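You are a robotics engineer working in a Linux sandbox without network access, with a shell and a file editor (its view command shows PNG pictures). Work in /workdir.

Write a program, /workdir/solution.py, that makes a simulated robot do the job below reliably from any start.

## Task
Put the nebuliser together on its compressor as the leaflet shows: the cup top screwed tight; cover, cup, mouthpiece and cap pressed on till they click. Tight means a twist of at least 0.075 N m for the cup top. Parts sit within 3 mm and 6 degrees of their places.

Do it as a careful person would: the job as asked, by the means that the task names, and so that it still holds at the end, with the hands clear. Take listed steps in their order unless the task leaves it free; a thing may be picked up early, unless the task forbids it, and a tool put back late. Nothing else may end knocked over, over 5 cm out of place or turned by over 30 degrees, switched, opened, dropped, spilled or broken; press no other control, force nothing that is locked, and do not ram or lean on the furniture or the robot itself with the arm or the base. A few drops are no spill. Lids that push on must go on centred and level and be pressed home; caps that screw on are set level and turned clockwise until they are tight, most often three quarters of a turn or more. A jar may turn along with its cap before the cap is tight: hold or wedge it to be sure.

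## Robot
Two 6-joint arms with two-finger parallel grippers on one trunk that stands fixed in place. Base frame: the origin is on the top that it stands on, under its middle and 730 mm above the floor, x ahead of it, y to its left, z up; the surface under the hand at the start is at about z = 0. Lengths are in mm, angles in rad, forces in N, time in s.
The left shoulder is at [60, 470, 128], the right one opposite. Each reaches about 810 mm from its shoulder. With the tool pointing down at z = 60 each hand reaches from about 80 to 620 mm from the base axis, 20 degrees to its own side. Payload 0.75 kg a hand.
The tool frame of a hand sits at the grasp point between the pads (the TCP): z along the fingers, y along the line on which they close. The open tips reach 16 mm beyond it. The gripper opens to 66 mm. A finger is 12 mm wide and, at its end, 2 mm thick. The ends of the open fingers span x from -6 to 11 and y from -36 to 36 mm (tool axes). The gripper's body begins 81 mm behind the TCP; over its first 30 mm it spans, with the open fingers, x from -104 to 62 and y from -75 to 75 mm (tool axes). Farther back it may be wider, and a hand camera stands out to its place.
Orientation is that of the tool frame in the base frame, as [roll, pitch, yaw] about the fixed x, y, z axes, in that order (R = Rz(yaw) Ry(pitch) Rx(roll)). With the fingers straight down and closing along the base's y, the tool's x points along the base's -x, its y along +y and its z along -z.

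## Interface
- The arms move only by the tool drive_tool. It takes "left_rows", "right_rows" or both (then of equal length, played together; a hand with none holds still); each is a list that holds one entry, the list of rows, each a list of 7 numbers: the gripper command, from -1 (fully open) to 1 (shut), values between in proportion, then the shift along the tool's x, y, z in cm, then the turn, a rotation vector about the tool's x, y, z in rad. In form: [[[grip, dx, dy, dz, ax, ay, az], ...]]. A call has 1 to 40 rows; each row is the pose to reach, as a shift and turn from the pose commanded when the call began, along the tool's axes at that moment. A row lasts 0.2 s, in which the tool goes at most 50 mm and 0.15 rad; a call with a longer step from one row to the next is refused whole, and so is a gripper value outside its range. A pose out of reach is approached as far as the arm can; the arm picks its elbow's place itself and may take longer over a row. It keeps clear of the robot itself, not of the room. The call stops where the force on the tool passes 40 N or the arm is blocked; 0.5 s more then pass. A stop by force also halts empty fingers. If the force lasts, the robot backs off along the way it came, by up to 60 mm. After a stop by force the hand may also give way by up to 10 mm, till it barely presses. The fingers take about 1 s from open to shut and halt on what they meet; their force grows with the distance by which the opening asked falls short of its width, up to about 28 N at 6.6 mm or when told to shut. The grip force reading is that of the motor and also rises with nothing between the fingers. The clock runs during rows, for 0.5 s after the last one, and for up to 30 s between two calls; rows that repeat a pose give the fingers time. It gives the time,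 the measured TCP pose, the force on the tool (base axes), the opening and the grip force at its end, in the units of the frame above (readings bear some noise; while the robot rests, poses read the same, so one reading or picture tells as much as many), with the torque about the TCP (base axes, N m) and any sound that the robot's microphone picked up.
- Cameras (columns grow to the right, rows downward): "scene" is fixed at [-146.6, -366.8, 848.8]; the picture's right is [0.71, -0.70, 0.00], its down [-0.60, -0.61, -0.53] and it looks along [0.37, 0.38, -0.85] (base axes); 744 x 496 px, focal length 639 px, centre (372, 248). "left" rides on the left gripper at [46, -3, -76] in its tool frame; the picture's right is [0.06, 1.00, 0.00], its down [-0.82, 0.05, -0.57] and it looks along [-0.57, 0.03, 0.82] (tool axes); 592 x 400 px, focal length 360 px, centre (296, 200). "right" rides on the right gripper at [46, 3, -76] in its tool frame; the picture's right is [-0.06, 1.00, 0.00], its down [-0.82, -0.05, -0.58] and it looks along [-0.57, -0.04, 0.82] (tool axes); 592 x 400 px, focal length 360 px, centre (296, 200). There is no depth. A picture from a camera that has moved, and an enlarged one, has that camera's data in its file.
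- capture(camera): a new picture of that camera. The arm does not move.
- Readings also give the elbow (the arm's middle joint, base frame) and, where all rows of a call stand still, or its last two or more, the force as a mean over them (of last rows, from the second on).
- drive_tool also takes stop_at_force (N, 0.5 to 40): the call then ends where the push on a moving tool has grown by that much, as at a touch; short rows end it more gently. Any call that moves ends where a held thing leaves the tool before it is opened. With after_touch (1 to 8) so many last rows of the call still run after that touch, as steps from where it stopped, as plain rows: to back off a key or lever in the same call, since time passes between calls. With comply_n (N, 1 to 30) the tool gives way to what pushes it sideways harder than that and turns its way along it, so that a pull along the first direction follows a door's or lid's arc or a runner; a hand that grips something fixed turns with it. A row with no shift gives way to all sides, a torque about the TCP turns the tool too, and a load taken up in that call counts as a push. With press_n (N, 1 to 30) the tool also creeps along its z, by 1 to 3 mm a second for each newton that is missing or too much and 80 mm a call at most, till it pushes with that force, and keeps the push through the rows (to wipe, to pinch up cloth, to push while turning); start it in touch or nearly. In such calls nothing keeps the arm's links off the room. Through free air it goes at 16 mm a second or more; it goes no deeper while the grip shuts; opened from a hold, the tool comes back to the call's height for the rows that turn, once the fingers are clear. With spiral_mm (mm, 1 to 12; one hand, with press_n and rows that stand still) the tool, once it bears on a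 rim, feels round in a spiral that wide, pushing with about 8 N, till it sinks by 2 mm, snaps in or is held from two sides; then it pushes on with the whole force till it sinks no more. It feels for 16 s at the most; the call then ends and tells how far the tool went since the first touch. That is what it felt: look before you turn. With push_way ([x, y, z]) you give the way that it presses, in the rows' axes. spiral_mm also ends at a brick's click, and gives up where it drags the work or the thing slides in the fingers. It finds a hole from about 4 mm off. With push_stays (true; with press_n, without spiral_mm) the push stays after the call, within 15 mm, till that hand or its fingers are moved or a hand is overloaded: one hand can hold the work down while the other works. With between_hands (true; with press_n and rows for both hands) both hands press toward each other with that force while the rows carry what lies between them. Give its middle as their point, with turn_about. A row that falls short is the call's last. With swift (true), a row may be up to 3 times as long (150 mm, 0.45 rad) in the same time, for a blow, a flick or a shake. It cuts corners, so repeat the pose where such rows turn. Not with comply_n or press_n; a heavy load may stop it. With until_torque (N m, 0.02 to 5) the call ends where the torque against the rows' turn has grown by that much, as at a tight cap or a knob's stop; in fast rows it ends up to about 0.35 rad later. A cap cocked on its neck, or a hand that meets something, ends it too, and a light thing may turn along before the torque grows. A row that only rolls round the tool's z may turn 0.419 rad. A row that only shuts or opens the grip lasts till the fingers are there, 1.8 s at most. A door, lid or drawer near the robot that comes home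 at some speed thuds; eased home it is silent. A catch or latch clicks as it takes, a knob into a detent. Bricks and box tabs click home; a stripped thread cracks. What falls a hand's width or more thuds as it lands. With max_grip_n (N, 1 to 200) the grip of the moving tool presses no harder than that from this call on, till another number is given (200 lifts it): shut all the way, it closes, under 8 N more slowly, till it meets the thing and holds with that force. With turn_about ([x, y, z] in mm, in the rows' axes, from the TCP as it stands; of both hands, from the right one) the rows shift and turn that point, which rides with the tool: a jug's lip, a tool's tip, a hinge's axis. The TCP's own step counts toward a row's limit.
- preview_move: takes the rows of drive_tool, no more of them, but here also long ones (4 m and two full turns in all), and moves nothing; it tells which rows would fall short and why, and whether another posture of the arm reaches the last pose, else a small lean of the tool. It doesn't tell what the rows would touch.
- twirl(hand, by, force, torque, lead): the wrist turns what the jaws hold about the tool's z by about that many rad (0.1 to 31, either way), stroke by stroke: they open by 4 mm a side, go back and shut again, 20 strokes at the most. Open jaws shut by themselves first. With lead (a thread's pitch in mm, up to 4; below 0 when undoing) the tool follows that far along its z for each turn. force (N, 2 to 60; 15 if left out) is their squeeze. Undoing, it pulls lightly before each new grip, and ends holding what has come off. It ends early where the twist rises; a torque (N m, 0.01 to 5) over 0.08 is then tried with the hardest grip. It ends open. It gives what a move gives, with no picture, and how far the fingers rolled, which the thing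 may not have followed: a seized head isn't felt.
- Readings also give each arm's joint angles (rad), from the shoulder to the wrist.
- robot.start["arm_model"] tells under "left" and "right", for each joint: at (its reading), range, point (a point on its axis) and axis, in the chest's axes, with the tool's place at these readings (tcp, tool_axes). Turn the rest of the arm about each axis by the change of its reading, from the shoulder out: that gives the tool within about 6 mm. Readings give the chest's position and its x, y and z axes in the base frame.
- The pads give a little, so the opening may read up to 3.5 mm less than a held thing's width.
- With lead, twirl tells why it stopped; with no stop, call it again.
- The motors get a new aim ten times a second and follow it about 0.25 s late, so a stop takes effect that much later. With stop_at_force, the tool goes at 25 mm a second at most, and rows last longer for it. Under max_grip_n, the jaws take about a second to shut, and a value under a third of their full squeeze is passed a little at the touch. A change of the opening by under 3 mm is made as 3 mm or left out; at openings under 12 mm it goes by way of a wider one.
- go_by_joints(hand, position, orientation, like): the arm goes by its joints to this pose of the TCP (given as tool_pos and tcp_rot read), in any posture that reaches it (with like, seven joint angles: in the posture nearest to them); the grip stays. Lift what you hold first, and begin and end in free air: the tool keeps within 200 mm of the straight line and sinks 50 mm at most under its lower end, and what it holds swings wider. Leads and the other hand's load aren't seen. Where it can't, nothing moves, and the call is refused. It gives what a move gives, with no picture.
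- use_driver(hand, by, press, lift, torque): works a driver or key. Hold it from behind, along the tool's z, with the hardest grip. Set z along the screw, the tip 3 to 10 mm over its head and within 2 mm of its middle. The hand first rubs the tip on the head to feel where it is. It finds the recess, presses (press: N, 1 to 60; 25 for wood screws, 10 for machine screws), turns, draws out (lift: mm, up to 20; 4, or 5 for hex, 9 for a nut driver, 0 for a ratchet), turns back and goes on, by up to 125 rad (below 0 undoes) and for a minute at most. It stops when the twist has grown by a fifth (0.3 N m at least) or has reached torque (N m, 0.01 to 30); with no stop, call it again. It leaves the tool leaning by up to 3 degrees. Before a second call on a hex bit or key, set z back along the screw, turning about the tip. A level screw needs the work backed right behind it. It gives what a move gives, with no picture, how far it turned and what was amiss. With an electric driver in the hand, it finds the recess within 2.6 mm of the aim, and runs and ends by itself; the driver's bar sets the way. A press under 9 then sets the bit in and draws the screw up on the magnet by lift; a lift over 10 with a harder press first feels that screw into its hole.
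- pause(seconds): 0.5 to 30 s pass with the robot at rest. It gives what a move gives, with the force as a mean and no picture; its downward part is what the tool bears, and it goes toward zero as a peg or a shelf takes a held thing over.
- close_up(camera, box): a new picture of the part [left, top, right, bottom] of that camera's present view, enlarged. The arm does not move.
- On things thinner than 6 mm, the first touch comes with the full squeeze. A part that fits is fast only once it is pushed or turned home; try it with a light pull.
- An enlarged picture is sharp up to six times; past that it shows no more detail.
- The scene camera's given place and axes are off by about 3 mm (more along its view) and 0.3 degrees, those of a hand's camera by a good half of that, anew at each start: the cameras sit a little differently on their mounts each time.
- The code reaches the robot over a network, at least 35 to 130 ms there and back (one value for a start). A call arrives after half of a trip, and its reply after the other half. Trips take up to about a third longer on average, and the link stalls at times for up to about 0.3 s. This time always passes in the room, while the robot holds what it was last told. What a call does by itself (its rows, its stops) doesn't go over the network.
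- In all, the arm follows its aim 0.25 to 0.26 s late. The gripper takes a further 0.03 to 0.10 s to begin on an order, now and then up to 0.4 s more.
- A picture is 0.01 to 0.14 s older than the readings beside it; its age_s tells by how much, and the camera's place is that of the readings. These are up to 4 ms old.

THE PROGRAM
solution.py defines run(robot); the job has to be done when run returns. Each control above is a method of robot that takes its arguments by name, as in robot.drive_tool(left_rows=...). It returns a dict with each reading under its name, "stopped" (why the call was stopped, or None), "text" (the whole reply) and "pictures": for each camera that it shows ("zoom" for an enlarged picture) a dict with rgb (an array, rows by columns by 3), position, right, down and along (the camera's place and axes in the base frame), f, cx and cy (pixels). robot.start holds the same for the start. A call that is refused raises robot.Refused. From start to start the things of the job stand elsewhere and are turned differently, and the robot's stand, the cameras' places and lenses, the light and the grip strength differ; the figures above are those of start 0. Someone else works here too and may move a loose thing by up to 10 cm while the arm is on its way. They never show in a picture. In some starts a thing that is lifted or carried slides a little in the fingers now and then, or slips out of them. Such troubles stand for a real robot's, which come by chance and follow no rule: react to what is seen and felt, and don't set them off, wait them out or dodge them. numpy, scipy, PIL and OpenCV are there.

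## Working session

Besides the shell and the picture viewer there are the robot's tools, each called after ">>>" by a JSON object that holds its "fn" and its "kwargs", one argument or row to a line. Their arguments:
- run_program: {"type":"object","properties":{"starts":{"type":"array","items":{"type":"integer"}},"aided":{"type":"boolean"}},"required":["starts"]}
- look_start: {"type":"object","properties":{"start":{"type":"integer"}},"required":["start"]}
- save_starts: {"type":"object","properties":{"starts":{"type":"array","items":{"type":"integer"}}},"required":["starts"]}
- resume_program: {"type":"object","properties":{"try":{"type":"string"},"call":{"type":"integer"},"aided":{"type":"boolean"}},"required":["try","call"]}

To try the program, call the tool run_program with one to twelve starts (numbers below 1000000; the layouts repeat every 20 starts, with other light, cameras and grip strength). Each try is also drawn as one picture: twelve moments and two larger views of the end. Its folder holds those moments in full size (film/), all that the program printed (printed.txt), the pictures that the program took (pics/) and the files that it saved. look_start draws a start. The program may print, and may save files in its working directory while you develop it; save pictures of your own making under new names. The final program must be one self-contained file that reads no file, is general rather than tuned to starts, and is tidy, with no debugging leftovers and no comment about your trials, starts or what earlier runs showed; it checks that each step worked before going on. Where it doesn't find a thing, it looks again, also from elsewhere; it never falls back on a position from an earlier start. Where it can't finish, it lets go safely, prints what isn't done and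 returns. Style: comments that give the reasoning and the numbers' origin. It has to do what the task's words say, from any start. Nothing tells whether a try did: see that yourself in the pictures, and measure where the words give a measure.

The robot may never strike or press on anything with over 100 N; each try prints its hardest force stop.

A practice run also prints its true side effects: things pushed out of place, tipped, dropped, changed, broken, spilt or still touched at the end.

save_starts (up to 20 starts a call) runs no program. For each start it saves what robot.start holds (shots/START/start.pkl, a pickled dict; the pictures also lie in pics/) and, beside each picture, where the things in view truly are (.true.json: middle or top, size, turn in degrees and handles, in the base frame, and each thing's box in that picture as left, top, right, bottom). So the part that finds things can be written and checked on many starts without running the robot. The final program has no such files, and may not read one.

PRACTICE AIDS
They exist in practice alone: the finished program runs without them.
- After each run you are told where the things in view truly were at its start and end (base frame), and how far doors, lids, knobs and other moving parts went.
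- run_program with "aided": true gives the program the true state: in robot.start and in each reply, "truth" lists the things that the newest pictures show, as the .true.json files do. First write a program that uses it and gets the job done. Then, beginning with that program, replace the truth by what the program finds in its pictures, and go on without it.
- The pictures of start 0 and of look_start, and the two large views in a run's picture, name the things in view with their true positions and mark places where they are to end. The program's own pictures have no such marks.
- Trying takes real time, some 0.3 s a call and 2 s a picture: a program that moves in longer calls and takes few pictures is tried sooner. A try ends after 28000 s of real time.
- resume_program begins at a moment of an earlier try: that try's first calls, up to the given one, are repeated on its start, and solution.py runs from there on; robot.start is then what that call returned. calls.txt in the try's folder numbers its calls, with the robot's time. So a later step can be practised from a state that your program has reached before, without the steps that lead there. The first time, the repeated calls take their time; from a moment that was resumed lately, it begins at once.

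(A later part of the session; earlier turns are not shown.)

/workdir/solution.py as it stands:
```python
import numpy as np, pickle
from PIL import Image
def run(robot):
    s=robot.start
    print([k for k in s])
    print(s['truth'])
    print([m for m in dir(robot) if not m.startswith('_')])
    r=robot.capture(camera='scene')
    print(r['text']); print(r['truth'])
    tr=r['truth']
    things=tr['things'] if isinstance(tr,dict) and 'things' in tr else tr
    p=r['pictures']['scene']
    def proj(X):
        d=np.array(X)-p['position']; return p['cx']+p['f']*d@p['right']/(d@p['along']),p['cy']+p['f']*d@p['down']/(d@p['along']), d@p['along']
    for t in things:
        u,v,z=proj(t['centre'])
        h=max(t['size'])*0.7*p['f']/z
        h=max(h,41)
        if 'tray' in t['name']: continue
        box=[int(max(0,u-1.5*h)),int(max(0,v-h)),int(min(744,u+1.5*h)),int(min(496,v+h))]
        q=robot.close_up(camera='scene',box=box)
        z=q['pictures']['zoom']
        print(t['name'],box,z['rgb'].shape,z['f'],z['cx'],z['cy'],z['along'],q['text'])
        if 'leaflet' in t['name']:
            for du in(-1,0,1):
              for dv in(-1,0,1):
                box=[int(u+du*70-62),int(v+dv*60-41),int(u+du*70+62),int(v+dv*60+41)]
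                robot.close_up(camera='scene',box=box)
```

>>> {"fn": "run_program", "kwargs": {
  "starts": [18],
  "aided": true
}}

```text
start 18: the program ran to its end; ended at 2 s after 19 calls; force stops 0; side effects: none; picture: runs/003_start18/film.png
truly, at the start (base frame, mm): nebuliser compressor middle [313.0, -75.0, 49.0], turned -99.0 degrees; air filter middle [313.0, 175.0, 15.0], turned -95.0 degrees; baffle middle [420.0, 252.0, 29.0], turned -95.0 degrees; filter cover middle [324.0, 258.0, 18.0], turned -95.0 degrees; nebuliser cup middle [411.0, 173.0, 32.0], turned -95.0 degrees; cup top middle [371.0, -255.0, 27.0], turned -94.0 degrees; mouthpiece middle [325.0, -336.0, 29.0], turned -94.0 degrees; valve cap middle [268.0, -239.0, 12.0], turned -90.0 degrees; filter tray middle [368.0, 212.0, 7.0], turned -95.0 degrees; mouthpiece tray middle [320.0, -291.0, 7.0], turned -94.0 degrees; nebuliser leaflet middle [609.0, -12.0, 133.0], turned -87.0 degrees
truly, at the end (base frame, mm): nebuliser compressor middle [313.0, -75.0, 49.0], turned -99.0 degrees; air filter middle [313.0, 175.0, 15.0], turned -95.0 degrees; baffle middle [420.0, 252.0, 29.0], turned -95.0 degrees; filter cover middle [324.0, 258.0, 18.0], turned -95.0 degrees; nebuliser cup middle [411.0, 173.0, 32.0], turned -95.0 degrees; cup top middle [371.0, -255.0, 27.0], turned -94.0 degrees; mouthpiece middle [325.0, -336.0, 29.0], turned -94.0 degrees; valve cap middle [268.0, -239.0, 12.0], turned -90.0 degrees; filter tray middle [368.0, 212.0, 7.0], turned -95.0 degrees; mouthpiece tray middle [320.0, -291.0, 7.0], turned -94.0 degrees; nebuliser leaflet middle [609.0, -12.0, 133.0], turned -87.0 degrees
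.0]}, {'name': 'baffle', 'centre': [420.0, 252.0, 29.0], 'size': [19.0, 19.0, 50.0], 'yaw': -95.0, 'tilt': 0, 'foot_top_z': [4.0, 54.0]}, {'name': 'filter cover', 'centre': [324.0, 258.0, 18.0], 'size': [34.0, 34.0, 27.0], 'yaw': -95.0, 'tilt': 0, 'foot_top_z': [4.0, 31.0]}, {'name': 'nebuliser cup', 'centre': [411.0, 173.0, 32.0], 'size': [42.0, 42.0, 56.0], 'yaw': -95.0, 'tilt': 0, 'foot_top_z': [4.0, 60.0]}, {'name': 'cup top', 'centre': [371.0, -255.0, 27.0], 'size': [49.0, 49.0, 46.0], 'yaw': -94.0, 'tilt': 0, 'foot_top_z': [4.0, 50.0]}, {'name': 'mouthpiece', 'centre': [325.0, -336.0, 29.0], 'size': [28.0, 72.0, 50.0], 'yaw': -94.0, 'tilt': 0, 'foot_top_z': [4.0, 54.0]}, {'name': 'valve cap', 'centre': [268.0, -239.0, 12.0], 'size': [28.0, 28.0, 15.0], 'yaw': -90.0, 'tilt': 0, 'foot_top_z': [4.0, 19.0]}, {'name': 'filter tray', 'centre': [368.0, 212.0, 7.0], 'size': [190.0, 210.0, 14.0], 'yaw': -95.0, 'tilt': 0, 'foot_top_z': [0.0, 14.0]}, {'name': 'mouthpiece tray', 'centre': [320.0, -291.0, 7.0], 'size': [190.0, 210.0, 14.0], 'yaw': -94.0, 'tilt': 0, 'foot_top_z': [0.0, 14.0]}, {'name': 'nebuliser leaflet', 'centre': [609.0, -12.0, 133.0], 'size': [420.0, 193.0, 265.0], 'yaw': -87.0, 'tilt': 0, 'foot_top_z': [0.0, 265.0]}]
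nebuliser compressor [168, 201, 454, 391] (496, 744, 3) 1772.5 530.7 123.1 [ 0.3478  0.8446 -0.4071] 2.60 times; it has an f, cx and cy of its own
air filter [202, 205, 325, 287] (496, 744, 3) 4121.5 1028.3 260.1 [ 0.3478  0.8446 -0.4071] 6.05 times; it has an f, cx and cy of its own
baffle [251, 171, 374, 253] (496, 744, 3) 4121.5 731.9 465.8 [ 0.3478  0.8446 -0.4071] 6.05 times; it has an f, cx and cy of its own
filter cover [196, 184, 319, 266] (496, 744, 3) 4121.5 1064.6 387.1 [ 0.3478  0.8446 -0.4071] 6.05 times; it has an f, cx and cy of its own
nebuliser cup [261, 186, 384, 268] (496, 744, 3) 4121.5 671.4 375.0 [ 0.3478  0.8446 -0.4071] 6.05 times; it has an f, cx and cy of its own
cup top [354, 337, 477, 419] (496, 744, 3) 4121.5 108.9 -538.3 [ 0.3478  0.8446 -0.4071] 6.05 times; it has an f, cx and cy of its own
mouthpiece [328, 380, 488, 486] (496, 744, 3) 3168.4 204.6 -612.3 [ 0.3478  0.8446 -0.4071] 4.65 times; it has an f, cx and cy of its own
valve cap [258, 362, 381, 444] (496, 744, 3) 4121.5 689.6 -689.6 [ 0.3478  0.8446 -0.4071] 6.05 times; it has an f, cx and cy of its own
nebuliser leaflet [185, 0, 744, 393] (496, 744, 3) 860.0 274.5 313.0 [ 0.3478  0.8446 -0.4071] 1.26 times; it has an f, cx and cy of its own
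```

```bash
cd /workdir; ls -R runs/003_start18; cut -c1-400 runs/003_start18/printed.txt | head -8; cat runs/003_start18/calls.txt | head; cat > mont.py <<'EOF'
import sys
from PIL import Image, ImageDraw
def mont(files,out,cols=2,w=744):
    ims=[Image.open(f).convert('RGB') for f in files]
    h=int(w*2/3)+4
    W=Image.new('RGB',(w*cols,h*((len(ims)+cols-1)//cols)))
    for i,(im,f) in enumerate(zip(ims,files)):
        s=min(w/im.width,h/im.height)
        im=im.resize((int(im.width*s),int(im.height*s)),Image.LANCZOS)
        ImageDraw.Draw(im).text((3,3),f.split('/')[-1],fill=(255,255,0))
        W.paste(im,((i%cols)*w,(i//cols)*h))
    W.save(out)
if __name__=='__main__':
    mont(sys.argv[4:],sys.argv[1],int(sys.argv[2]),int(sys.argv[3]))
EOF
```

```text
runs/003_start18:
calls.txt
film
film.png
pics
printed.txt
solution.py

runs/003_start18/film:
00_0s.png
01_0s.png
02_0s.png
03_0s.png
04_0s.png
05_0s.png
06_0s.png
07_0s.png
08_0s.png
09_2s.png
10_2s.png
11_2s.png

runs/003_start18/pics:
000_left.json
000_left.png
000_right.json
000_right.png
000_scene.json
000_scene.png
001_scene.json
001_scene.png
002_zoom.json
002_zoom.png
003_zoom.json
003_zoom.png
004_zoom.json
004_zoom.png
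005_zoom.json
005_zoom.png
006_zoom.json
006_zoom.png
007_zoom.json
007_zoom.png
008_zoom.json
008_zoom.png
009_zoom.json
009_zoom.png
010_zoom.json
010_zoom.png
011_zoom.json
011_zoom.png
012_zoom.json
012_zoom.png
013_zoom.json
013_zoom.png
014_zoom.json
014_zoom.png
015_zoom.json
015_zoom.png
016_zoom.json
016_zoom.png
017_zoom.json
017_zoom.png
018_zoom.json
018_zoom.png
019_zoom.json
019_zoom.png
['stopped', 'text', 'time', 'left_tool_pos', 'left_tcp_rot', 'left_force', 'left_wrist_torque', 'left_finger_gap', 'left_finger_force', 'left_joint angles', 'left_elbow', 'right_tool_pos', 'right_tcp_rot', 'right_force', 'right_wrist_torque', 'right_finger_gap', 'right_finger_force', 'right_joint angles', 'right_elbow', 'chest position', 'chest axes', 'truth', 'pictures', 'arm_model']
[{'name': 'nebuliser compressor', 'centre': [313.0, -75.0, 49.0], 'size': [170.0, 130.0, 98.0], 'yaw': -99.0, 'tilt': 0, 'foot_top_z': [0.0, 98.0]}, {'name': 'air filter', 'centre': [313.0, 175.0, 15.0], 'size': [19.0, 19.0, 22.0], 'yaw': -95.0, 'tilt': 0, 'foot_top_z': [4.0, 26.0]}, {'name': 'baffle', 'centre': [420.0, 252.0, 29.0], 'size': [19.0, 19.0, 50.0], 'yaw': -95.0, 'tilt': 0, 'foot_top_z
['Refused', 'start']
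taken
[{'name': 'nebuliser compressor', 'centre': [313.0, -75.0, 49.0], 'size': [170.0, 130.0, 98.0], 'yaw': -99.0, 'tilt': 0, 'foot_top_z': [0.0, 98.0]}, {'name': 'air filter', 'centre': [313.0, 175.0, 15.0], 'size': [19.0, 19.0, 22.0], 'yaw': -95.0, 'tilt': 0, 'foot_top_z': [4.0, 26.0]}, {'name': 'baffle', 'centre': [420.0, 252.0, 29.0], 'size': [19.0, 19.0, 50.0], 'yaw': -95.0, 'tilt': 0, 'foot_top_z
nebuliser compressor [168, 201, 454, 391] (496, 744, 3) 1772.5 530.7 123.1 [ 0.3478  0.8446 -0.4071] 2.60 times; it has an f, cx and cy of its own
air filter [202, 205, 325, 287] (496, 744, 3) 4121.5 1028.3 260.1 [ 0.3478  0.8446 -0.4071] 6.05 times; it has an f, cx and cy of its own
baffle [251, 171, 374, 253] (496, 744, 3) 4121.5 731.9 465.8 [ 0.3478  0.8446 -0.4071] 6.05 times; it has an f, cx and cy of its own
1 0.1 s capture
2 0.2 s close_up
3 0.3 s close_up
4 0.5 s close_up
5 0.6 s close_up
6 0.7 s close_up
7 0.8 s close_up
8 0.9 s close_up
9 1.0 s close_up
10 1.1 s close_up
```

```bash
cd /workdir; P=runs/003_start18/pics; python3 mont.py pics/m.png 2 744 $P/00[2-9]_zoom.png; python3 - <<'EOF'
import json,cv2,numpy as np
P='/workdir/runs/003_start18/pics'
S=6.0
can=np.zeros((int(300*S),int(330*S),3),np.uint8)
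x0,y0=360,60
j=json.load(open(f'{P}/010_zoom.json'))
for i in [10]+list(range(11,20)):
    j=json.load(open(f'{P}/{i:03d}_zoom.json')); im=cv2.imread(f'{P}/{i:03d}_zoom.png')
    k=681.4/j['f']
    M=np.array([[k*S,0,(372-j['cx']*k-x0)*S],[0,k*S,(248-j['cy']*k-y0)*S]])
    w=cv2.warpAffine(im,M,can.shape[1::-1]); m=cv2.warpAffine(np.ones(im.shape[:2],np.float32),M,can.shape[1::-1])>0.99
    can[m]=w[m]
src=np.float32([[(307*1.5-x0)*S,((1371-1324)*1.5-y0)*S],[(437*1.5-x0)*S,((1407-1324)*1.5-y0)*S],[(351*1.5-x0)*S,((1561-1324)*1.5-y0)*S],[(250*1.5-x0)*S,((1480-1324)*1.5-y0)*S]])
dst=np.float32([[20,20],[1580,20],[1580,1120],[20,1120]])
cv2.imwrite('/workdir/pics/leaf.png',cv2.warpPerspective(can,cv2.getPerspectiveTransform(src,dst),(1600,1140)))
EOF
```

```text
(no output)
```

View /workdir/pics/m.png

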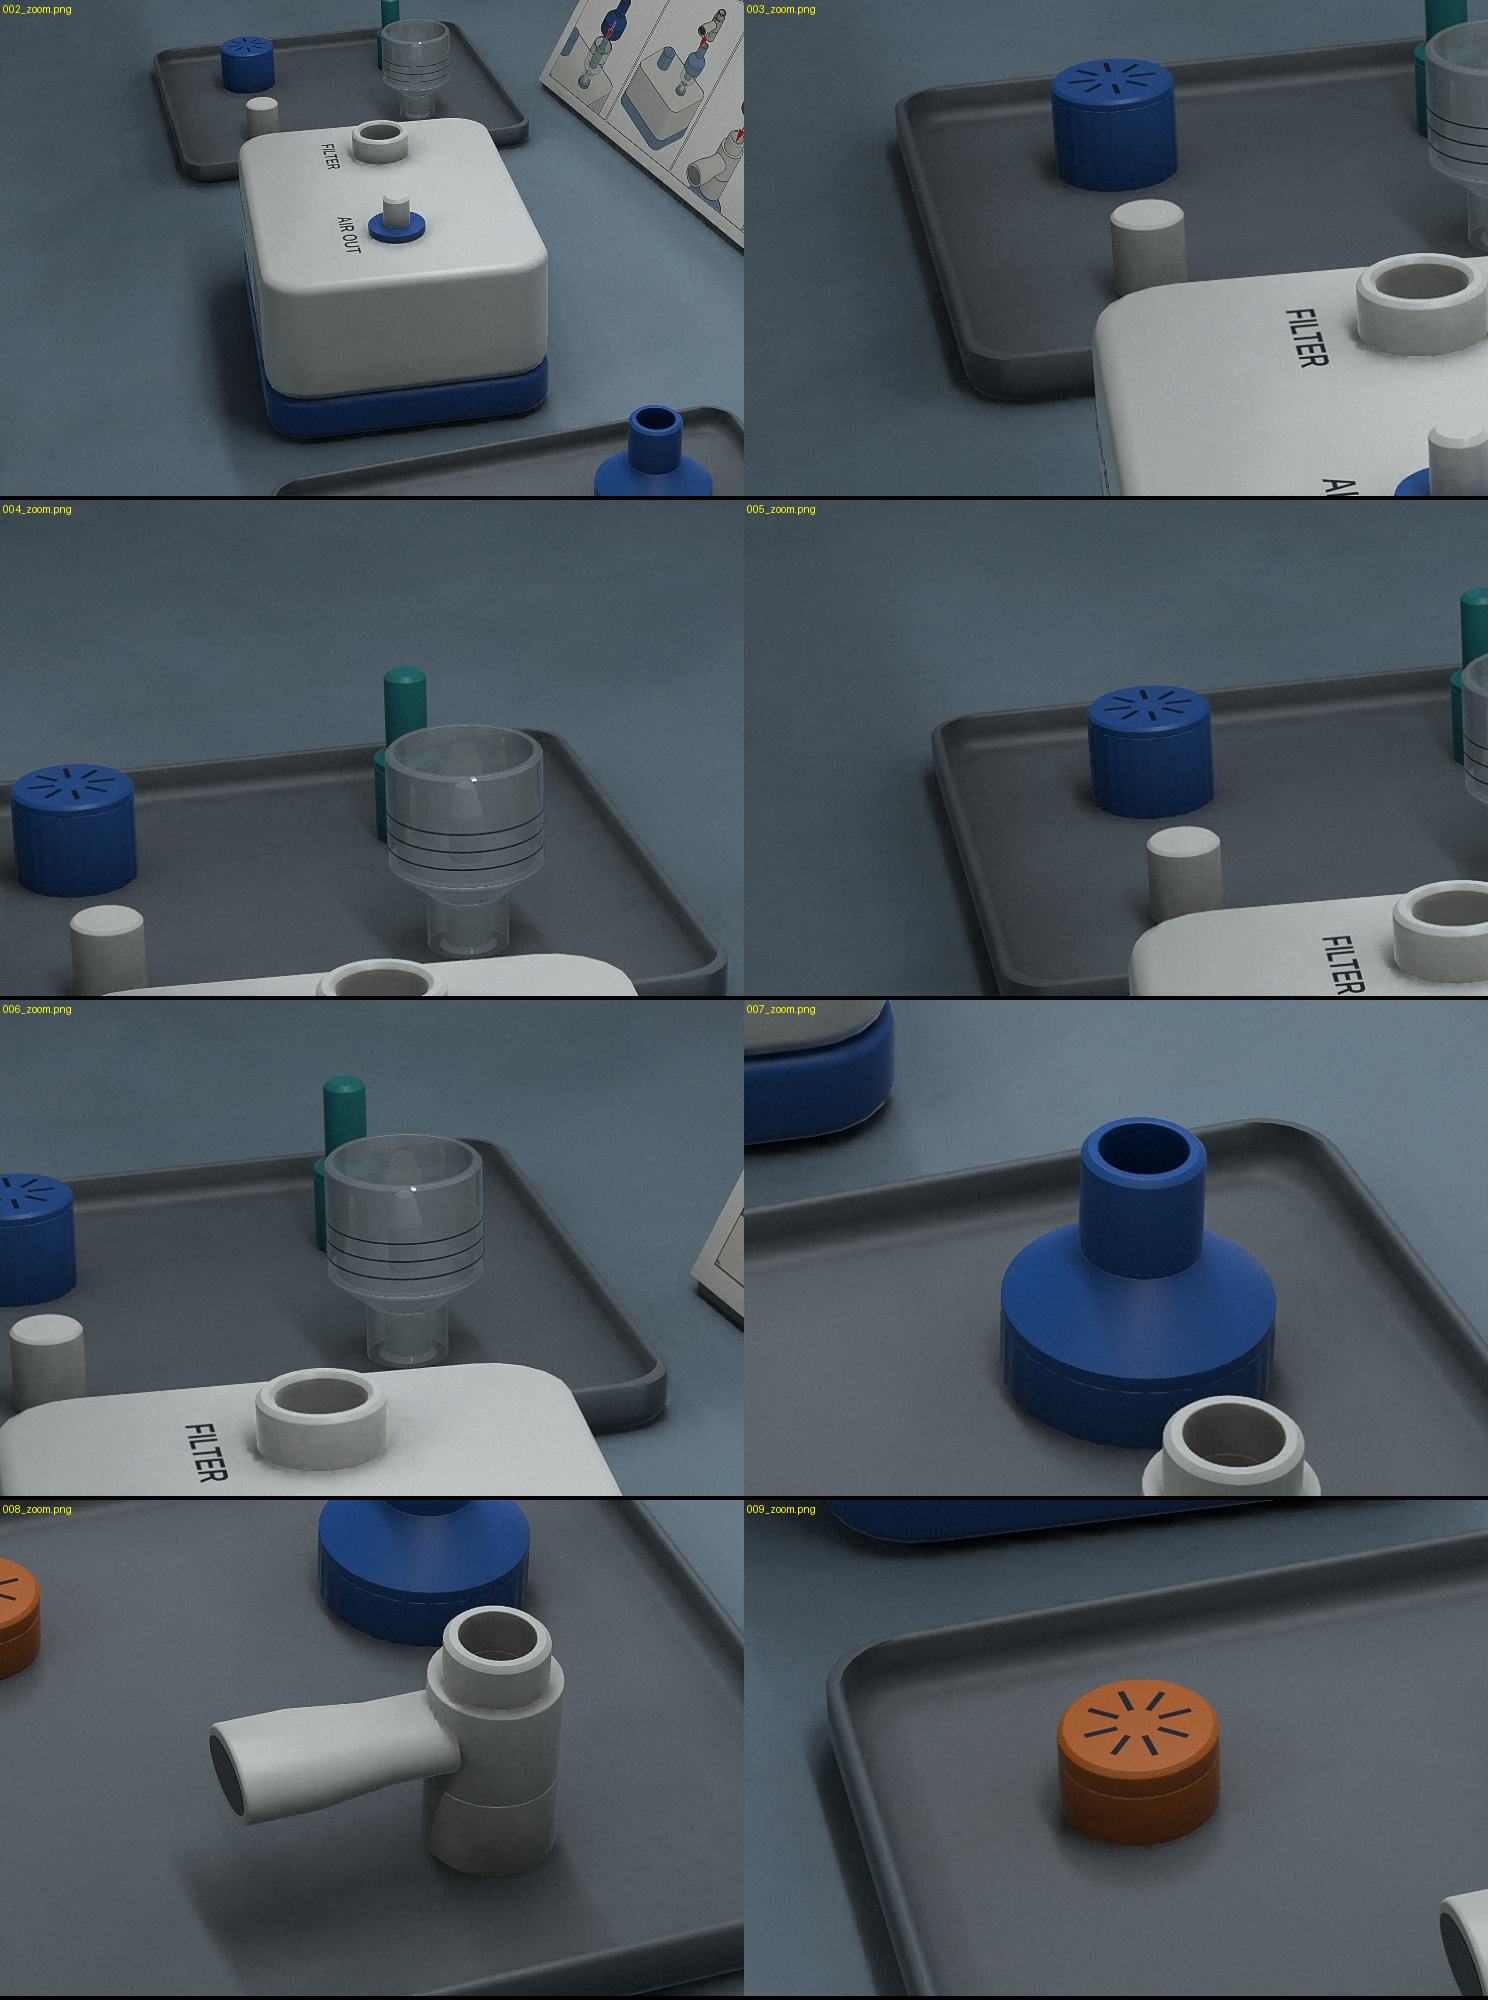

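View /workdir/pics/leaf.png

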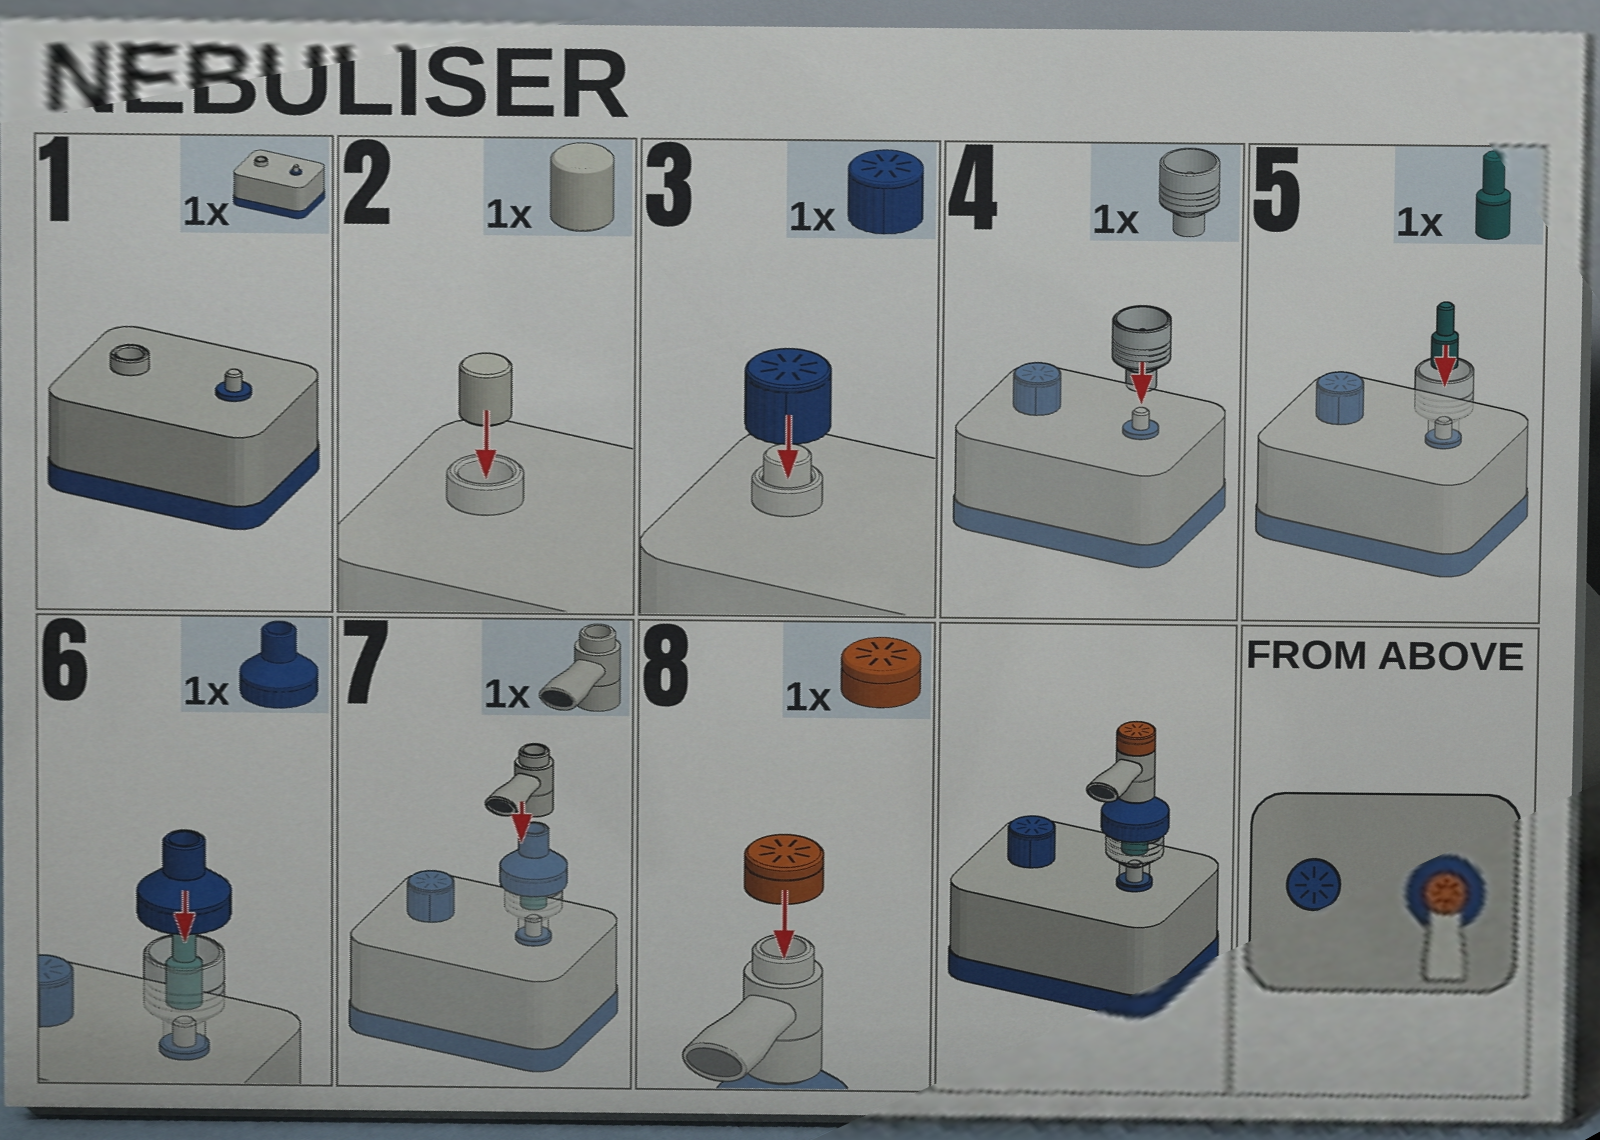

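```bash
cd /workdir; mkdir -p dev; cat > dev/x_base.py <<'EOF'
import numpy as np, pickle
from scipy.spatial.transform import Rotation as Rot
LOG=[]
def down(yaw=0.0,lean=0.0):
    return Rot.from_euler('z',yaw).as_matrix()@np.diag([-1.,1,-1])@Rot.from_euler('y',lean).as_matrix()
class Arm:
    def __init__(s,robot,side):
        s.robot=robot; s.side=side; s.r=robot.start; s.grip=-1
        s.cp=s.pos+[0,0,3]; s.cR=down()
    @property
    def pos(s): return np.array(s.r[s.side+'_tool_pos'])
    @property
    def R(s): return Rot.from_euler('xyz',s.r[s.side+'_tcp_rot']).as_matrix()
    def log(s,tag,r):
        d={k:v for k,v in r.items() if k not in('pictures',)}
        d['pictures']={c:{a:b for a,b in p.items()} for c,p in r.get('pictures',{}).items()}
        d['tag']=tag; d['side']=s.side; d['cp']=s.cp.copy(); d['cR']=s.cR.copy(); d['last']={k:v for k,v in s.r.items() if k!='pictures'}
        LOG.append(d)
    def cmd(s,p,R=None,hold=1,step=30,tag='move',**kw):
        R=s.cR if R is None else R
        d=s.cR.T@(np.array(p,float)-s.cp); w=Rot.from_matrix(s.cR.T@R).as_rotvec()
        n=int(max(1,np.ceil(np.linalg.norm(d)/step),np.ceil(np.linalg.norm(w)/0.13)))
        rows=[[s.grip,*(d*k/n/10),*(w*k/n)] for k in list(range(1,n+1))+[n]*hold]
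        s.r=s.robot.drive_tool(**{s.side+'_rows':[[[float(x) for x in r] for r in rows]]},**kw)
        s.cp=np.array(p,float); s.cR=R
        s.log(tag,s.r)
        print(tag,s.side,'t',s.r['time'],'cmd',s.cp.round(1),'err',(s.pos-s.cp).round(1),np.degrees(Rot.from_matrix(s.R@R.T).as_rotvec()).round(2),'F',s.r[s.side+'_force'],s.r['stopped'] or '')
    def snap(s,tag='snap'):
        r=s.robot.capture(camera=s.side); s.log(tag,r); return r
EOF
cat dev/x_base.py > solution.py; cat >> solution.py <<'EOF'
def run(robot):
    T={t['name']:t for t in robot.start['truth']}
    c=np.array(T['nebuliser compressor']['centre'])
    L=Arm(robot,'left'); R=Arm(robot,'right')
    L.log('start',robot.start)
    R.cmd([250,-300,250]); print(R.r['text'], list(R.r), list(R.r['pictures']))
    rng=np.random.default_rng(0)
    for A,sg in((L,1),(R,-1)):
        A.cmd([200,sg*200,300],down(0,0.5)); A.snap()
        for yaw in (0,-50,-90,-140,40):
            for h,lean in((230,0.3),(180,0.0)):
                y=np.radians(yaw*sg)
                back=50 if lean else 60
                A.cmd([c[0]-back*np.cos(y),c[1]-back*np.sin(y),h],down(y,lean)); A.snap()
        p=np.array([c[0]-40,c[1],180.])
        A.cmd(p,down(0)); A.snap()
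        if sg==1:
          for ax in range(3):
            for k in (1,2,3,4,6,8,10,20,19,18,17,16,14,12,10,0):
                q=p.copy(); q[ax]+=k; A.cmd(q,tag='step')
                if k in(10,20,0): A.snap('stepsnap')
        A.cmd([250,sg*300,250],down(0))
    pickle.dump(LOG,open('log.pkl','wb'))
EOF
```

```text
(no output)
```

>>> {"fn": "run_program", "kwargs": {
  "starts": [8],
  "aided": true
}}

```text
start 8: the program ran to its end; ended at 114 s after 111 calls; force stops 0; side effects: none; picture: runs/004_start8/film.png
truly, at the start (base frame, mm): nebuliser compressor middle [213.0, -18.0, 49.0], turned -130.0 degrees; air filter middle [249.0, 174.0, 15.0], turned -83.0 degrees; baffle middle [337.0, 272.0, 29.0], turned -83.0 degrees; filter cover middle [242.0, 258.0, 18.0], turned -83.0 degrees; nebuliser cup middle [345.0, 192.0, 32.0], turned -83.0 degrees; cup top middle [351.0, -234.0, 27.0], turned -93.0 degrees; mouthpiece middle [307.0, -316.0, 29.0], turned -93.0 degrees; valve cap middle [247.0, -220.0, 12.0], turned -89.0 degrees; filter tray middle [295.0, 222.0, 7.0], turned -83.0 degrees; mouthpiece tray middle [301.0, -272.0, 7.0], turned -93.0 degrees; nebuliser leaflet middle [545.0, 7.0, 133.0], turned -88.0 degrees
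truly, at the end (base frame, mm): nebuliser compressor middle [213.0, -18.0, 49.0], turned -130.0 degrees; air filter middle [249.0, 174.0, 15.0], turned -83.0 degrees; baffle middle [337.0, 272.0, 29.0], turned -83.0 degrees; filter cover middle [242.0, 258.0, 18.0], turned -83.0 degrees; nebuliser cup middle [345.0, 192.0, 32.0], turned -83.0 degrees; cup top middle [351.0, -234.0, 27.0], turned -93.0 degrees; mouthpiece middle [307.0, -316.0, 29.0], turned -93.0 degrees; valve cap middle [247.0, -220.0, 12.0], turned -89.0 degrees; mouthpiece tray middle [301.0, -272.0, 7.0], turned -93.0 degrees; filter tray middle [295.0, 222.0, 7.0], turned -83.0 degrees; nebuliser leaflet middle [545.0, 7.0, 133.0], turned -88.0 degrees
] err [-1.   2.4 -4.5] [ 0.89  0.23 -0.04] F [-4.4, 19.6, -6.8] 
step left t 70.7 cmd [173. -18. 190.] err [-1.   2.5 -4.8] [ 0.89  0.11 -0.03] F [-4.2, 18.8, -6.8] 
step left t 71.9 cmd [173. -18. 200.] err [-0.8  2.1 -5.3] [ 0.89  0.11 -0.03] F [-4.3, 19.6, -7.4] 
step left t 73.0 cmd [173. -18. 199.] err [-0.8  2.1 -4.3] [ 0.89  0.11 -0.03] F [-2.7, 10.4, -4.4] 
step left t 74.0 cmd [173. -18. 198.] err [-0.8  2.1 -3.7] [ 0.89  0.23 -0.04] F [-4.0, 17.7, -6.4] 
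step left t 75.1 cmd [173. -18. 197.] err [-0.5  1.3 -2.8] [ 0.66  0.11 -0.02] F [1.5, -6.1, 5.4] 
step left t 76.1 cmd [173. -18. 196.] err [-0.5  1.1 -1.8] [ 0.61  0.11 -0.02] F [-0.1, -2.1, 3.5] 
step left t 77.1 cmd [173. -18. 194.] err [-0.4  0.4 -1. ] [ 0.49  0.06 -0.02] F [1.3, -3.7, 5.5] 
step left t 78.1 cmd [173. -18. 192.] err [-0.6  0.7 -2.8] [0.66 0.11 0.02] F [1.2, -7.3, 5.3] 
step left t 79.1 cmd [173. -18. 190.] err [-0.2  0.8 -3.9] [0.84 0.11 0.02] F [3.0, -8.6, 5.5] 
step left t 80.3 cmd [173. -18. 180.] err [-0.7  1.4 -8.5] [1.29 0.34 0.09] F [3.6, -14.2, 4.7] 
move left t 83.6 cmd [250. 300. 250.] err [ 2.1 -1.   0.1] [0.38 0.4  0.03] F [8.0, -6.3, 4.2] 
move right t 85.4 cmd [ 200. -200.  300.] err [ 1.5 -3.6 -0.2] [-0.68 -0.06  0.46] F [-7.6, -8.2, -8.7] 
move right t 87.8 cmd [163. -18. 230.] err [-2.4 -4.6 -3.2] [-1.13  0.29  0.26] F [-5.8, -16.8, -6.9] 
move right t 89.4 cmd [153. -18. 180.] err [ -0.6  -0.7 -10.3] [-1.7   0.63  0.33] F [4.0, 19.1, 3.9] 
move right t 91.9 cmd [180.9 -56.3 230. ] err [-1.1 -0.9 -1.6] [-0.59  0.1  -0.14] F [-5.6, -15.2, -8.1] 
move right t 93.5 cmd [174.4 -64.  180. ] err [ 0.2 -0.7 -6.7] [-1.53  0.49  0.29] F [4.6, 15.5, 2.7] 
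move right t 95.6 cmd [213. -68. 230.] err [-2.8 -1.7 -1.8] [-0.52  0.58  0.21] F [-5.2, -18.7, -9.0] 
move right t 97.2 cmd [213. -78. 180.] err [-0.7 -0.3 -6.2] [-1.83  0.32  0.21] F [5.4, 14.8, 2.6] 
move right t 99.7 cmd [251.3 -50.1 230. ] err [-1.3 -2.2 -1.7] [-0.8   0.37  0.03] F [-5.7, -18.5, -8.2] 
move right t 101.2 cmd [259.  -56.6 180. ] err [ 0.7 -0.  -8. ] [-1.92  0.71 -0.  ] F [8.9, 17.4, 3.9] 
move right t 107.2 cmd [174.7  14.1 230. ] err [  0.5   0.2 -10.8] [-1.76  0.43  0.41] F [8.5, 20.9, 7.1] 
move right t 108.7 cmd [167.   20.6 180. ] err [-2.  -3.1 -0.5] [-0.45  0.23  0.49] F [-1.9, -14.4, -4.6] 
move right t 110.9 cmd [173. -18. 180.] err [-0.8  0.6 -9.8] [-1.58  0.29  0.1 ] F [4.1, 18.1, 1.9] 
move right t 114.0 cmd [ 250. -300.  250.] err [1.3 1.5 1.2] [-0.44  0.17  0.09] F [7.2, 6.1, 3.5]
```

```bash
cd /workdir; D=$(ls -d runs/* | tail -1); ls $D; cat $D/printed.txt | tr -s ' '
```

```text
calls.txt
film
film.png
log.pkl
pics
printed.txt
solution.py
move right t 2.2 cmd [ 250. -300. 250.] err [ 0.9 0.2 -0.5] [-0.32 0.4 0.21] F [7.7, 6.7, 3.4] 
time: 2.2
left_tool_pos: [309.8, 169.0, 247.4]
left_tcp_rot: [3.128, -0.009, 3.138]
left_force: [0.0, -0.6, -0.1]
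left_wrist_torque: [-0.02, 0.03, -0.01]
left_finger_gap: 66.0
left_finger_force: 0.0
left_joint angles: [0.878, 0.124, 0.0, 1.353, 0.0, 1.682, 0.874]
left_elbow: [120.9, 396.1, 417.9]
right_tool_pos: [250.9, -299.8, 249.5]
right_tcp_rot: [-3.136, -0.007, -3.138]
right_force: [7.7, 6.7, 3.4]
right_wrist_torque: [0.14, -0.34, -0.04]
right_finger_gap: 66.0
right_finger_force: 0.1
right_joint angles: [0.728, -0.333, 0.0, 1.845, 0.002, 1.641, 0.724]
right_elbow: [29.0, -498.0, 431.0]
right joints allow a turn about the tool's z of: [2.269, -3.665]
chest position: [-0.0, 0.1, 127.8]
chest axes: [[1.0, 0.0, 0.0], [0.0, 1.0, 0.0], [0.0, 0.0, 1.0]] ['stopped', 'text', 'time', 'left_tool_pos', 'left_tcp_rot', 'left_force', 'left_wrist_torque', 'left_finger_gap', 'left_finger_force', 'left_joint angles', 'left_elbow', 'right_tool_pos', 'right_tcp_rot', 'right_force', 'right_wrist_torque', 'right_finger_gap', 'right_finger_force', 'right_joint angles', 'right_elbow', "right joints allow a turn about the tool's z of", 'chest position', 'chest axes', 'truth', 'pictures'] []
move left t 4.0 cmd [200. 200. 300.] err [ 2.4 -1.3 -3.6] [ 0.88 0.29 -0.22] F [8.0, -9.9, 4.7] 
move left t 6.6 cmd [163. -18. 230.] err [ 0. 0.3 -2.7] [ 0.74 0.23 -0.44] F [-7.6, 21.8, -9.2] 
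move left t 8.1 cmd [153. -18. 180.] err [ -0.6 0.2 -13.9] [ 1.98 0.28 -0.5 ] F [4.8, -22.8, 6.1] 
move left t 10.6 cmd [180.9 20.3 230. ] err [ 0. -0.2 -4. ] [ 1.06 -0.01 0.19] F [-6.9, 21.9, -9.4] 
move left t 12.2 cmd [174.4 28. 180. ] err [ 1.7 -0.6 -11.1] [ 1.89 0.42 -0.12] F [4.7, -18.8, 3.2] 
move left t 14.3 cmd [213. 32. 230.] err [-2.5 0.9 -3.4] [ 0.57 0.2 -0.04] F [-7.0, 22.6, -9.9] 
move left t 15.9 cmd [213. 42. 180.] err [ 0.5 -1.3 -11.6] [ 2.12 0.37 -0.33] F [7.1, -18.0, 3.5] 
move left t 18.4 cmd [251.3 14.1 230. ] err [-0.8 0.1 -3.7] [0.89 0.44 0.12] F [-6.1, 23.1, -9.5] 
move left t 19.9 cmd [259. 20.6 180. ] err [ 0.7 0. -14.3] [2.14 0.45 0.24] F [9.3, -21.1, 4.8] 
move left t 26.0 cmd [174.7 -50.1 230. ] err [ -0.1 -1.6 -17.2] [ 2.32 0.53 -0.32] F [7.3, -23.4, 6.3] 
move left t 27.5 cmd [167. -56.6 180. ] err [-2. 2.5 -3.8] [ 0.62 0.29 -0.37] F [-4.9, 22.4, -7.5] 
move left t 29.6 cmd [173. -18. 180.] err [ -1.8 -0.9 -14.2] [ 1.98 0.4 -0.03] F [5.1, -22.3, 5.3] 
step left t 30.8 cmd [174. -18. 180.] err [ -2.4 -0.8 -14.2] [ 1.98 0.4 -0.03] F [1.9, -13.5, -0.1] 
step left t 31.8 cmd [175. -18. 180.] err [ -2.6 -0.5 -14.4] [ 1.98 0.4 -0.03] F [2.4, -14.3, 1.0] 
step left t 32.8 cmd [176. -18. 180.] err [ -1.8 -0.1 -14.2] [ 1.98 0.4 -0.03] F [2.4, -13.0, 0.6] 
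step left t 33.8 cmd [177. -18. 180.] err [ -2.5 -0.1 -14.2] [ 1.98 0.4 -0.03] F [2.9, -13.1, 0.8] 
step left t 34.9 cmd [179. -18. 180.] err [ -1.4 0.7 -14.4] [ 1.98 0.4 -0.03] F [-0.4, 1.1, -5.4] 
step left t 36.0 cmd [181. -18. 180.] err [ -2. 0.6 -12.9] [ 1.81 0.4 -0.03] F [0.2, -1.2, -3.6] 
step left t 37.0 cmd [183. -18. 180.] err [ -1.8 1. -12.4] [ 1.81 0.4 -0.03] F [-2.3, 7.7, -6.4] 
step left t 38.1 cmd [193. -18. 180.] err [-2.3 1.6 -6.3] [1.18 0.29 0.09] F [-3.1, 14.1, -6.1] 
step left t 39.3 cmd [192. -18. 180.] err [-1.3 1.6 -6.3] [1.18 0.29 0.09] F [-3.8, 13.0, -5.4] 
step left t 40.3 cmd [191. -18. 180.] err [-0.4 1.6 -6.3] [1.18 0.29 0.09] F [-3.0, 12.5, -5.4] 
step left t 41.3 cmd [190. -18. 180.] err [-0.6 1.3 -6.7] [ 1.18 0.29 -0.04] F [-2.7, 11.6, -5.4] 
step left t 42.4 cmd [189. -18. 180.] err [-0.6 1. -6.4] [ 1.18 0.29 -0.04] F [1.3, -2.0, 1.7] 
step left t 43.4 cmd [187. -18. 180.] err [ 0.1 0.7 -6.4] [ 1.18 0.29 -0.04] F [1.2, -1.9, 1.8] 
step left t 44.4 cmd [185. -18. 180.] err [ 0.2 0.2 -6.3] [ 1.18 0.23 -0.04] F [0.7, -3.0, 2.6] 
step left t 45.4 cmd [183. -18. 180.] err [ 0.3 0.2 -9.7] [1.41 0.29 0.02] F [4.2, -14.7, 5.1] 
step left t 46.5 cmd [173. -18. 180.] err [ -1. -0.3 -14.6] [ 2.04 0.4 -0.1 ] F [4.8, -23.9, 4.5] 
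step left t 47.7 cmd [173. -17. 180.] err [ -1.7 -0.7 -15.3] [ 2.04 0.4 -0.1 ] F [6.3, -23.8, 5.4] 
step left t 48.7 cmd [173. -16. 180.] err [ -1.8 -0.6 -14.9] [ 2.04 0.4 -0.1 ] F [4.6, -23.6, 4.1] 
step left t 49.7 cmd [173. -15. 180.] err [ -1.9 -1. -14.9] [ 2.1 0.4 -0.1] F [5.8, -23.0, 4.5] 
step left t 50.8 cmd [173. -14. 180.] err [ -2.1 -0.3 -14.3] [ 1.98 0.4 -0.04] F [5.3, -23.2, 4.8] 
step left t 51.8 cmd [173. -12. 180.] err [ -1.7 -0.7 -14.9] [ 1.98 0.4 -0.04] F [4.5, -23.1, 4.6] 
step left t 52.8 cmd [173. -10. 180.] err [ -2. -0.6 -15.1] [ 1.98 0.4 -0.04] F [4.3, -23.1, 5.3] 
step left t 53.8 cmd [173. -8. 180.] err [ -2. -1.1 -14.2] [ 1.98 0.4 -0.04] F [5.1, -23.1, 4.5] 
step left t 55.0 cmd [173. 2. 180.] err [ -2.3 -1.6 -13.9] [ 1.87 0.4 -0.04] F [4.5, -20.4, 3.7] 
step left t 56.1 cmd [173. 1. 180.] err [ -2. -0.6 -14. ] [ 1.87 0.4 -0.04] F [0.4, -2.1, -3.8] 
step left t 57.2 cmd [173. 0. 180.] err [ -1.9 0.4 -13.2] [ 1.81 0.4 -0.04] F [-0.5, 4.7, -5.9] 
step left t 58.2 cmd [173. -1. 180.] err [ -1.9 1.4 -13.2] [ 1.81 0.4 -0.04] F [-1.7, 5.5, -6.3] 
step left t 59.3 cmd [173. -2. 180.] err [ -1.9 1.4 -11. ] [1.58 0.29 0.02] F [-2.3, 8.7, -6.2] 
step left t 60.3 cmd [173. -4. 180.] err [-1.3 1.9 -6.6] [ 1.18 0.17 -0.04] F [-3.4, 13.9, -6.1] 
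step left t 61.3 cmd [173. -6. 180.] err [-1.1 2.7 -4.2] [ 0.89 0.23 -0.04] F [-4.1, 16.6, -6.4] 
step left t 62.3 cmd [173. -8. 180.] err [-0.6 2.5 -5.2] [ 0.89 0.23 -0.04] F [-4.6, 17.4, -6.2] 
step left t 63.5 cmd [173. -18. 180.] err [-0.9 3.4 -5.2] [ 0.89 0.23 -0.04] F [-3.6, 18.1, -6.8] 
step left t 64.6 cmd [173. -18. 181.] err [-1. 2.4 -4.6] [ 0.89 0.11 -0.03] F [-3.9, 19.1, -6.3] 
step left t 65.6 cmd [173. -18. 182.] err [-1.1 2.6 -5.6] [ 0.89 0.23 -0.04] F [-3.3, 18.2, -6.6] 
step left t 66.6 cmd [173. -18. 183.] err [-0.8 1.8 -4.9] [ 0.78 0.11 -0.03] F [-3.3, 19.3, -8.2] 
step left t 67.7 cmd [173. -18. 184.] err [-0.5 1.9 -5.3] [ 0.78 0.11 -0.03] F [-3.6, 17.6, -6.7] 
step left t 68.7 cmd [173. -18. 186.] err [-0.8 2.1 -4.8] [ 0.89 0.23 -0.04] F [-4.2, 18.6, -6.7] 
step left t 69.7 cmd [173. -18. 188.] err [-1. 2.4 -4.5] [ 0.89 0.23 -0.04] F [-4.4, 19.6, -6.8] 
step left t 70.7 cmd [173. -18. 190.] err [-1. 2.5 -4.8] [ 0.89 0.11 -0.03] F [-4.2, 18.8, -6.8] 
step left t 71.9 cmd [173. -18. 200.] err [-0.8 2.1 -5.3] [ 0.89 0.11 -0.03] F [-4.3, 19.6, -7.4] 
step left t 73.0 cmd [173. -18. 199.] err [-0.8 2.1 -4.3] [ 0.89 0.11 -0.03] F [-2.7, 10.4, -4.4] 
step left t 74.0 cmd [173. -18. 198.] err [-0.8 2.1 -3.7] [ 0.89 0.23 -0.04] F [-4.0, 17.7, -6.4] 
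step left t 75.1 cmd [173. -18. 197.] err [-0.5 1.3 -2.8] [ 0.66 0.11 -0.02] F [1.5, -6.1, 5.4] 
step left t 76.1 cmd [173. -18. 196.] err [-0.5 1.1 -1.8] [ 0.61 0.11 -0.02] F [-0.1, -2.1, 3.5] 
step left t 77.1 cmd [173. -18. 194.] err [-0.4 0.4 -1. ] [ 0.49 0.06 -0.02] F [1.3, -3.7, 5.5] 
step left t 78.1 cmd [173. -18. 192.] err [-0.6 0.7 -2.8] [0.66 0.11 0.02] F [1.2, -7.3, 5.3] 
step left t 79.1 cmd [173. -18. 190.] err [-0.2 0.8 -3.9] [0.84 0.11 0.02] F [3.0, -8.6, 5.5] 
step left t 80.3 cmd [173. -18. 180.] err [-0.7 1.4 -8.5] [1.29 0.34 0.09] F [3.6, -14.2, 4.7] 
move left t 83.6 cmd [250. 300. 250.] err [ 2.1 -1. 0.1] [0.38 0.4 0.03] F [8.0, -6.3, 4.2] 
move right t 85.4 cmd [ 200. -200. 300.] err [ 1.5 -3.6 -0.2] [-0.68 -0.06 0.46] F [-7.6, -8.2, -8.7] 
move right t 87.8 cmd [163. -18. 230.] err [-2.4 -4.6 -3.2] [-1.13 0.29 0.26] F [-5.8, -16.8, -6.9] 
move right t 89.4 cmd [153. -18. 180.] err [ -0.6 -0.7 -10.3] [-1.7 0.63 0.33] F [4.0, 19.1, 3.9] 
move right t 91.9 cmd [180.9 -56.3 230. ] err [-1.1 -0.9 -1.6] [-0.59 0.1 -0.14] F [-5.6, -15.2, -8.1] 
move right t 93.5 cmd [174.4 -64. 180. ] err [ 0.2 -0.7 -6.7] [-1.53 0.49 0.29] F [4.6, 15.5, 2.7] 
move right t 95.6 cmd [213. -68. 230.] err [-2.8 -1.7 -1.8] [-0.52 0.58 0.21] F [-5.2, -18.7, -9.0] 
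move right t 97.2 cmd [213. -78. 180.] err [-0.7 -0.3 -6.2] [-1.83 0.32 0.21] F [5.4, 14.8, 2.6] 
move right t 99.7 cmd [251.3 -50.1 230. ] err [-1.3 -2.2 -1.7] [-0.8 0.37 0.03] F [-5.7, -18.5, -8.2] 
move right t 101.2 cmd [259. -56.6 180. ] err [ 0.7 -0. -8. ] [-1.92 0.71 -0. ] F [8.9, 17.4, 3.9] 
move right t 107.2 cmd [174.7 14.1 230. ] err [ 0.5 0.2 -10.8] [-1.76 0.43 0.41] F [8.5, 20.9, 7.1] 
move right t 108.7 cmd [167. 20.6 180. ] err [-2. -3.1 -0.5] [-0.45 0.23 0.49] F [-1.9, -14.4, -4.6] 
move right t 110.9 cmd [173. -18. 180.] err [-0.8 0.6 -9.8] [-1.58 0.29 0.1 ] F [4.1, 18.1, 1.9] 
move right t 114.0 cmd [ 250. -300. 250.] err [1.3 1.5 1.2] [-0.44 0.17 0.09] F [7.2, 6.1, 3.5] 
```

```bash
cd /workdir; D=runs/004_start8; ls $D/pics | grep png | tr '\n' ' '; python3 mont.py pics/m.png 3 500 $(ls $D/pics/*left.png | sed -n 2,13p)
```

```text
000_left.png 000_right.png 000_scene.png 003_left.png 006_left.png 008_left.png 010_left.png 013_left.png 015_left.png 017_left.png 020_left.png 022_left.png 025_left.png 027_left.png 029_left.png 039_left.png 041_left.png 050_left.png 052_left.png 062_left.png 064_left.png 073_left.png 076_left.png 085_left.png 087_left.png 097_left.png 099_left.png 103_right.png 105_right.png 107_right.png 110_right.png 112_right.png 114_right.png 117_right.png 119_right.png 121_right.png 124_right.png 126_right.png 128_right.png 
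```

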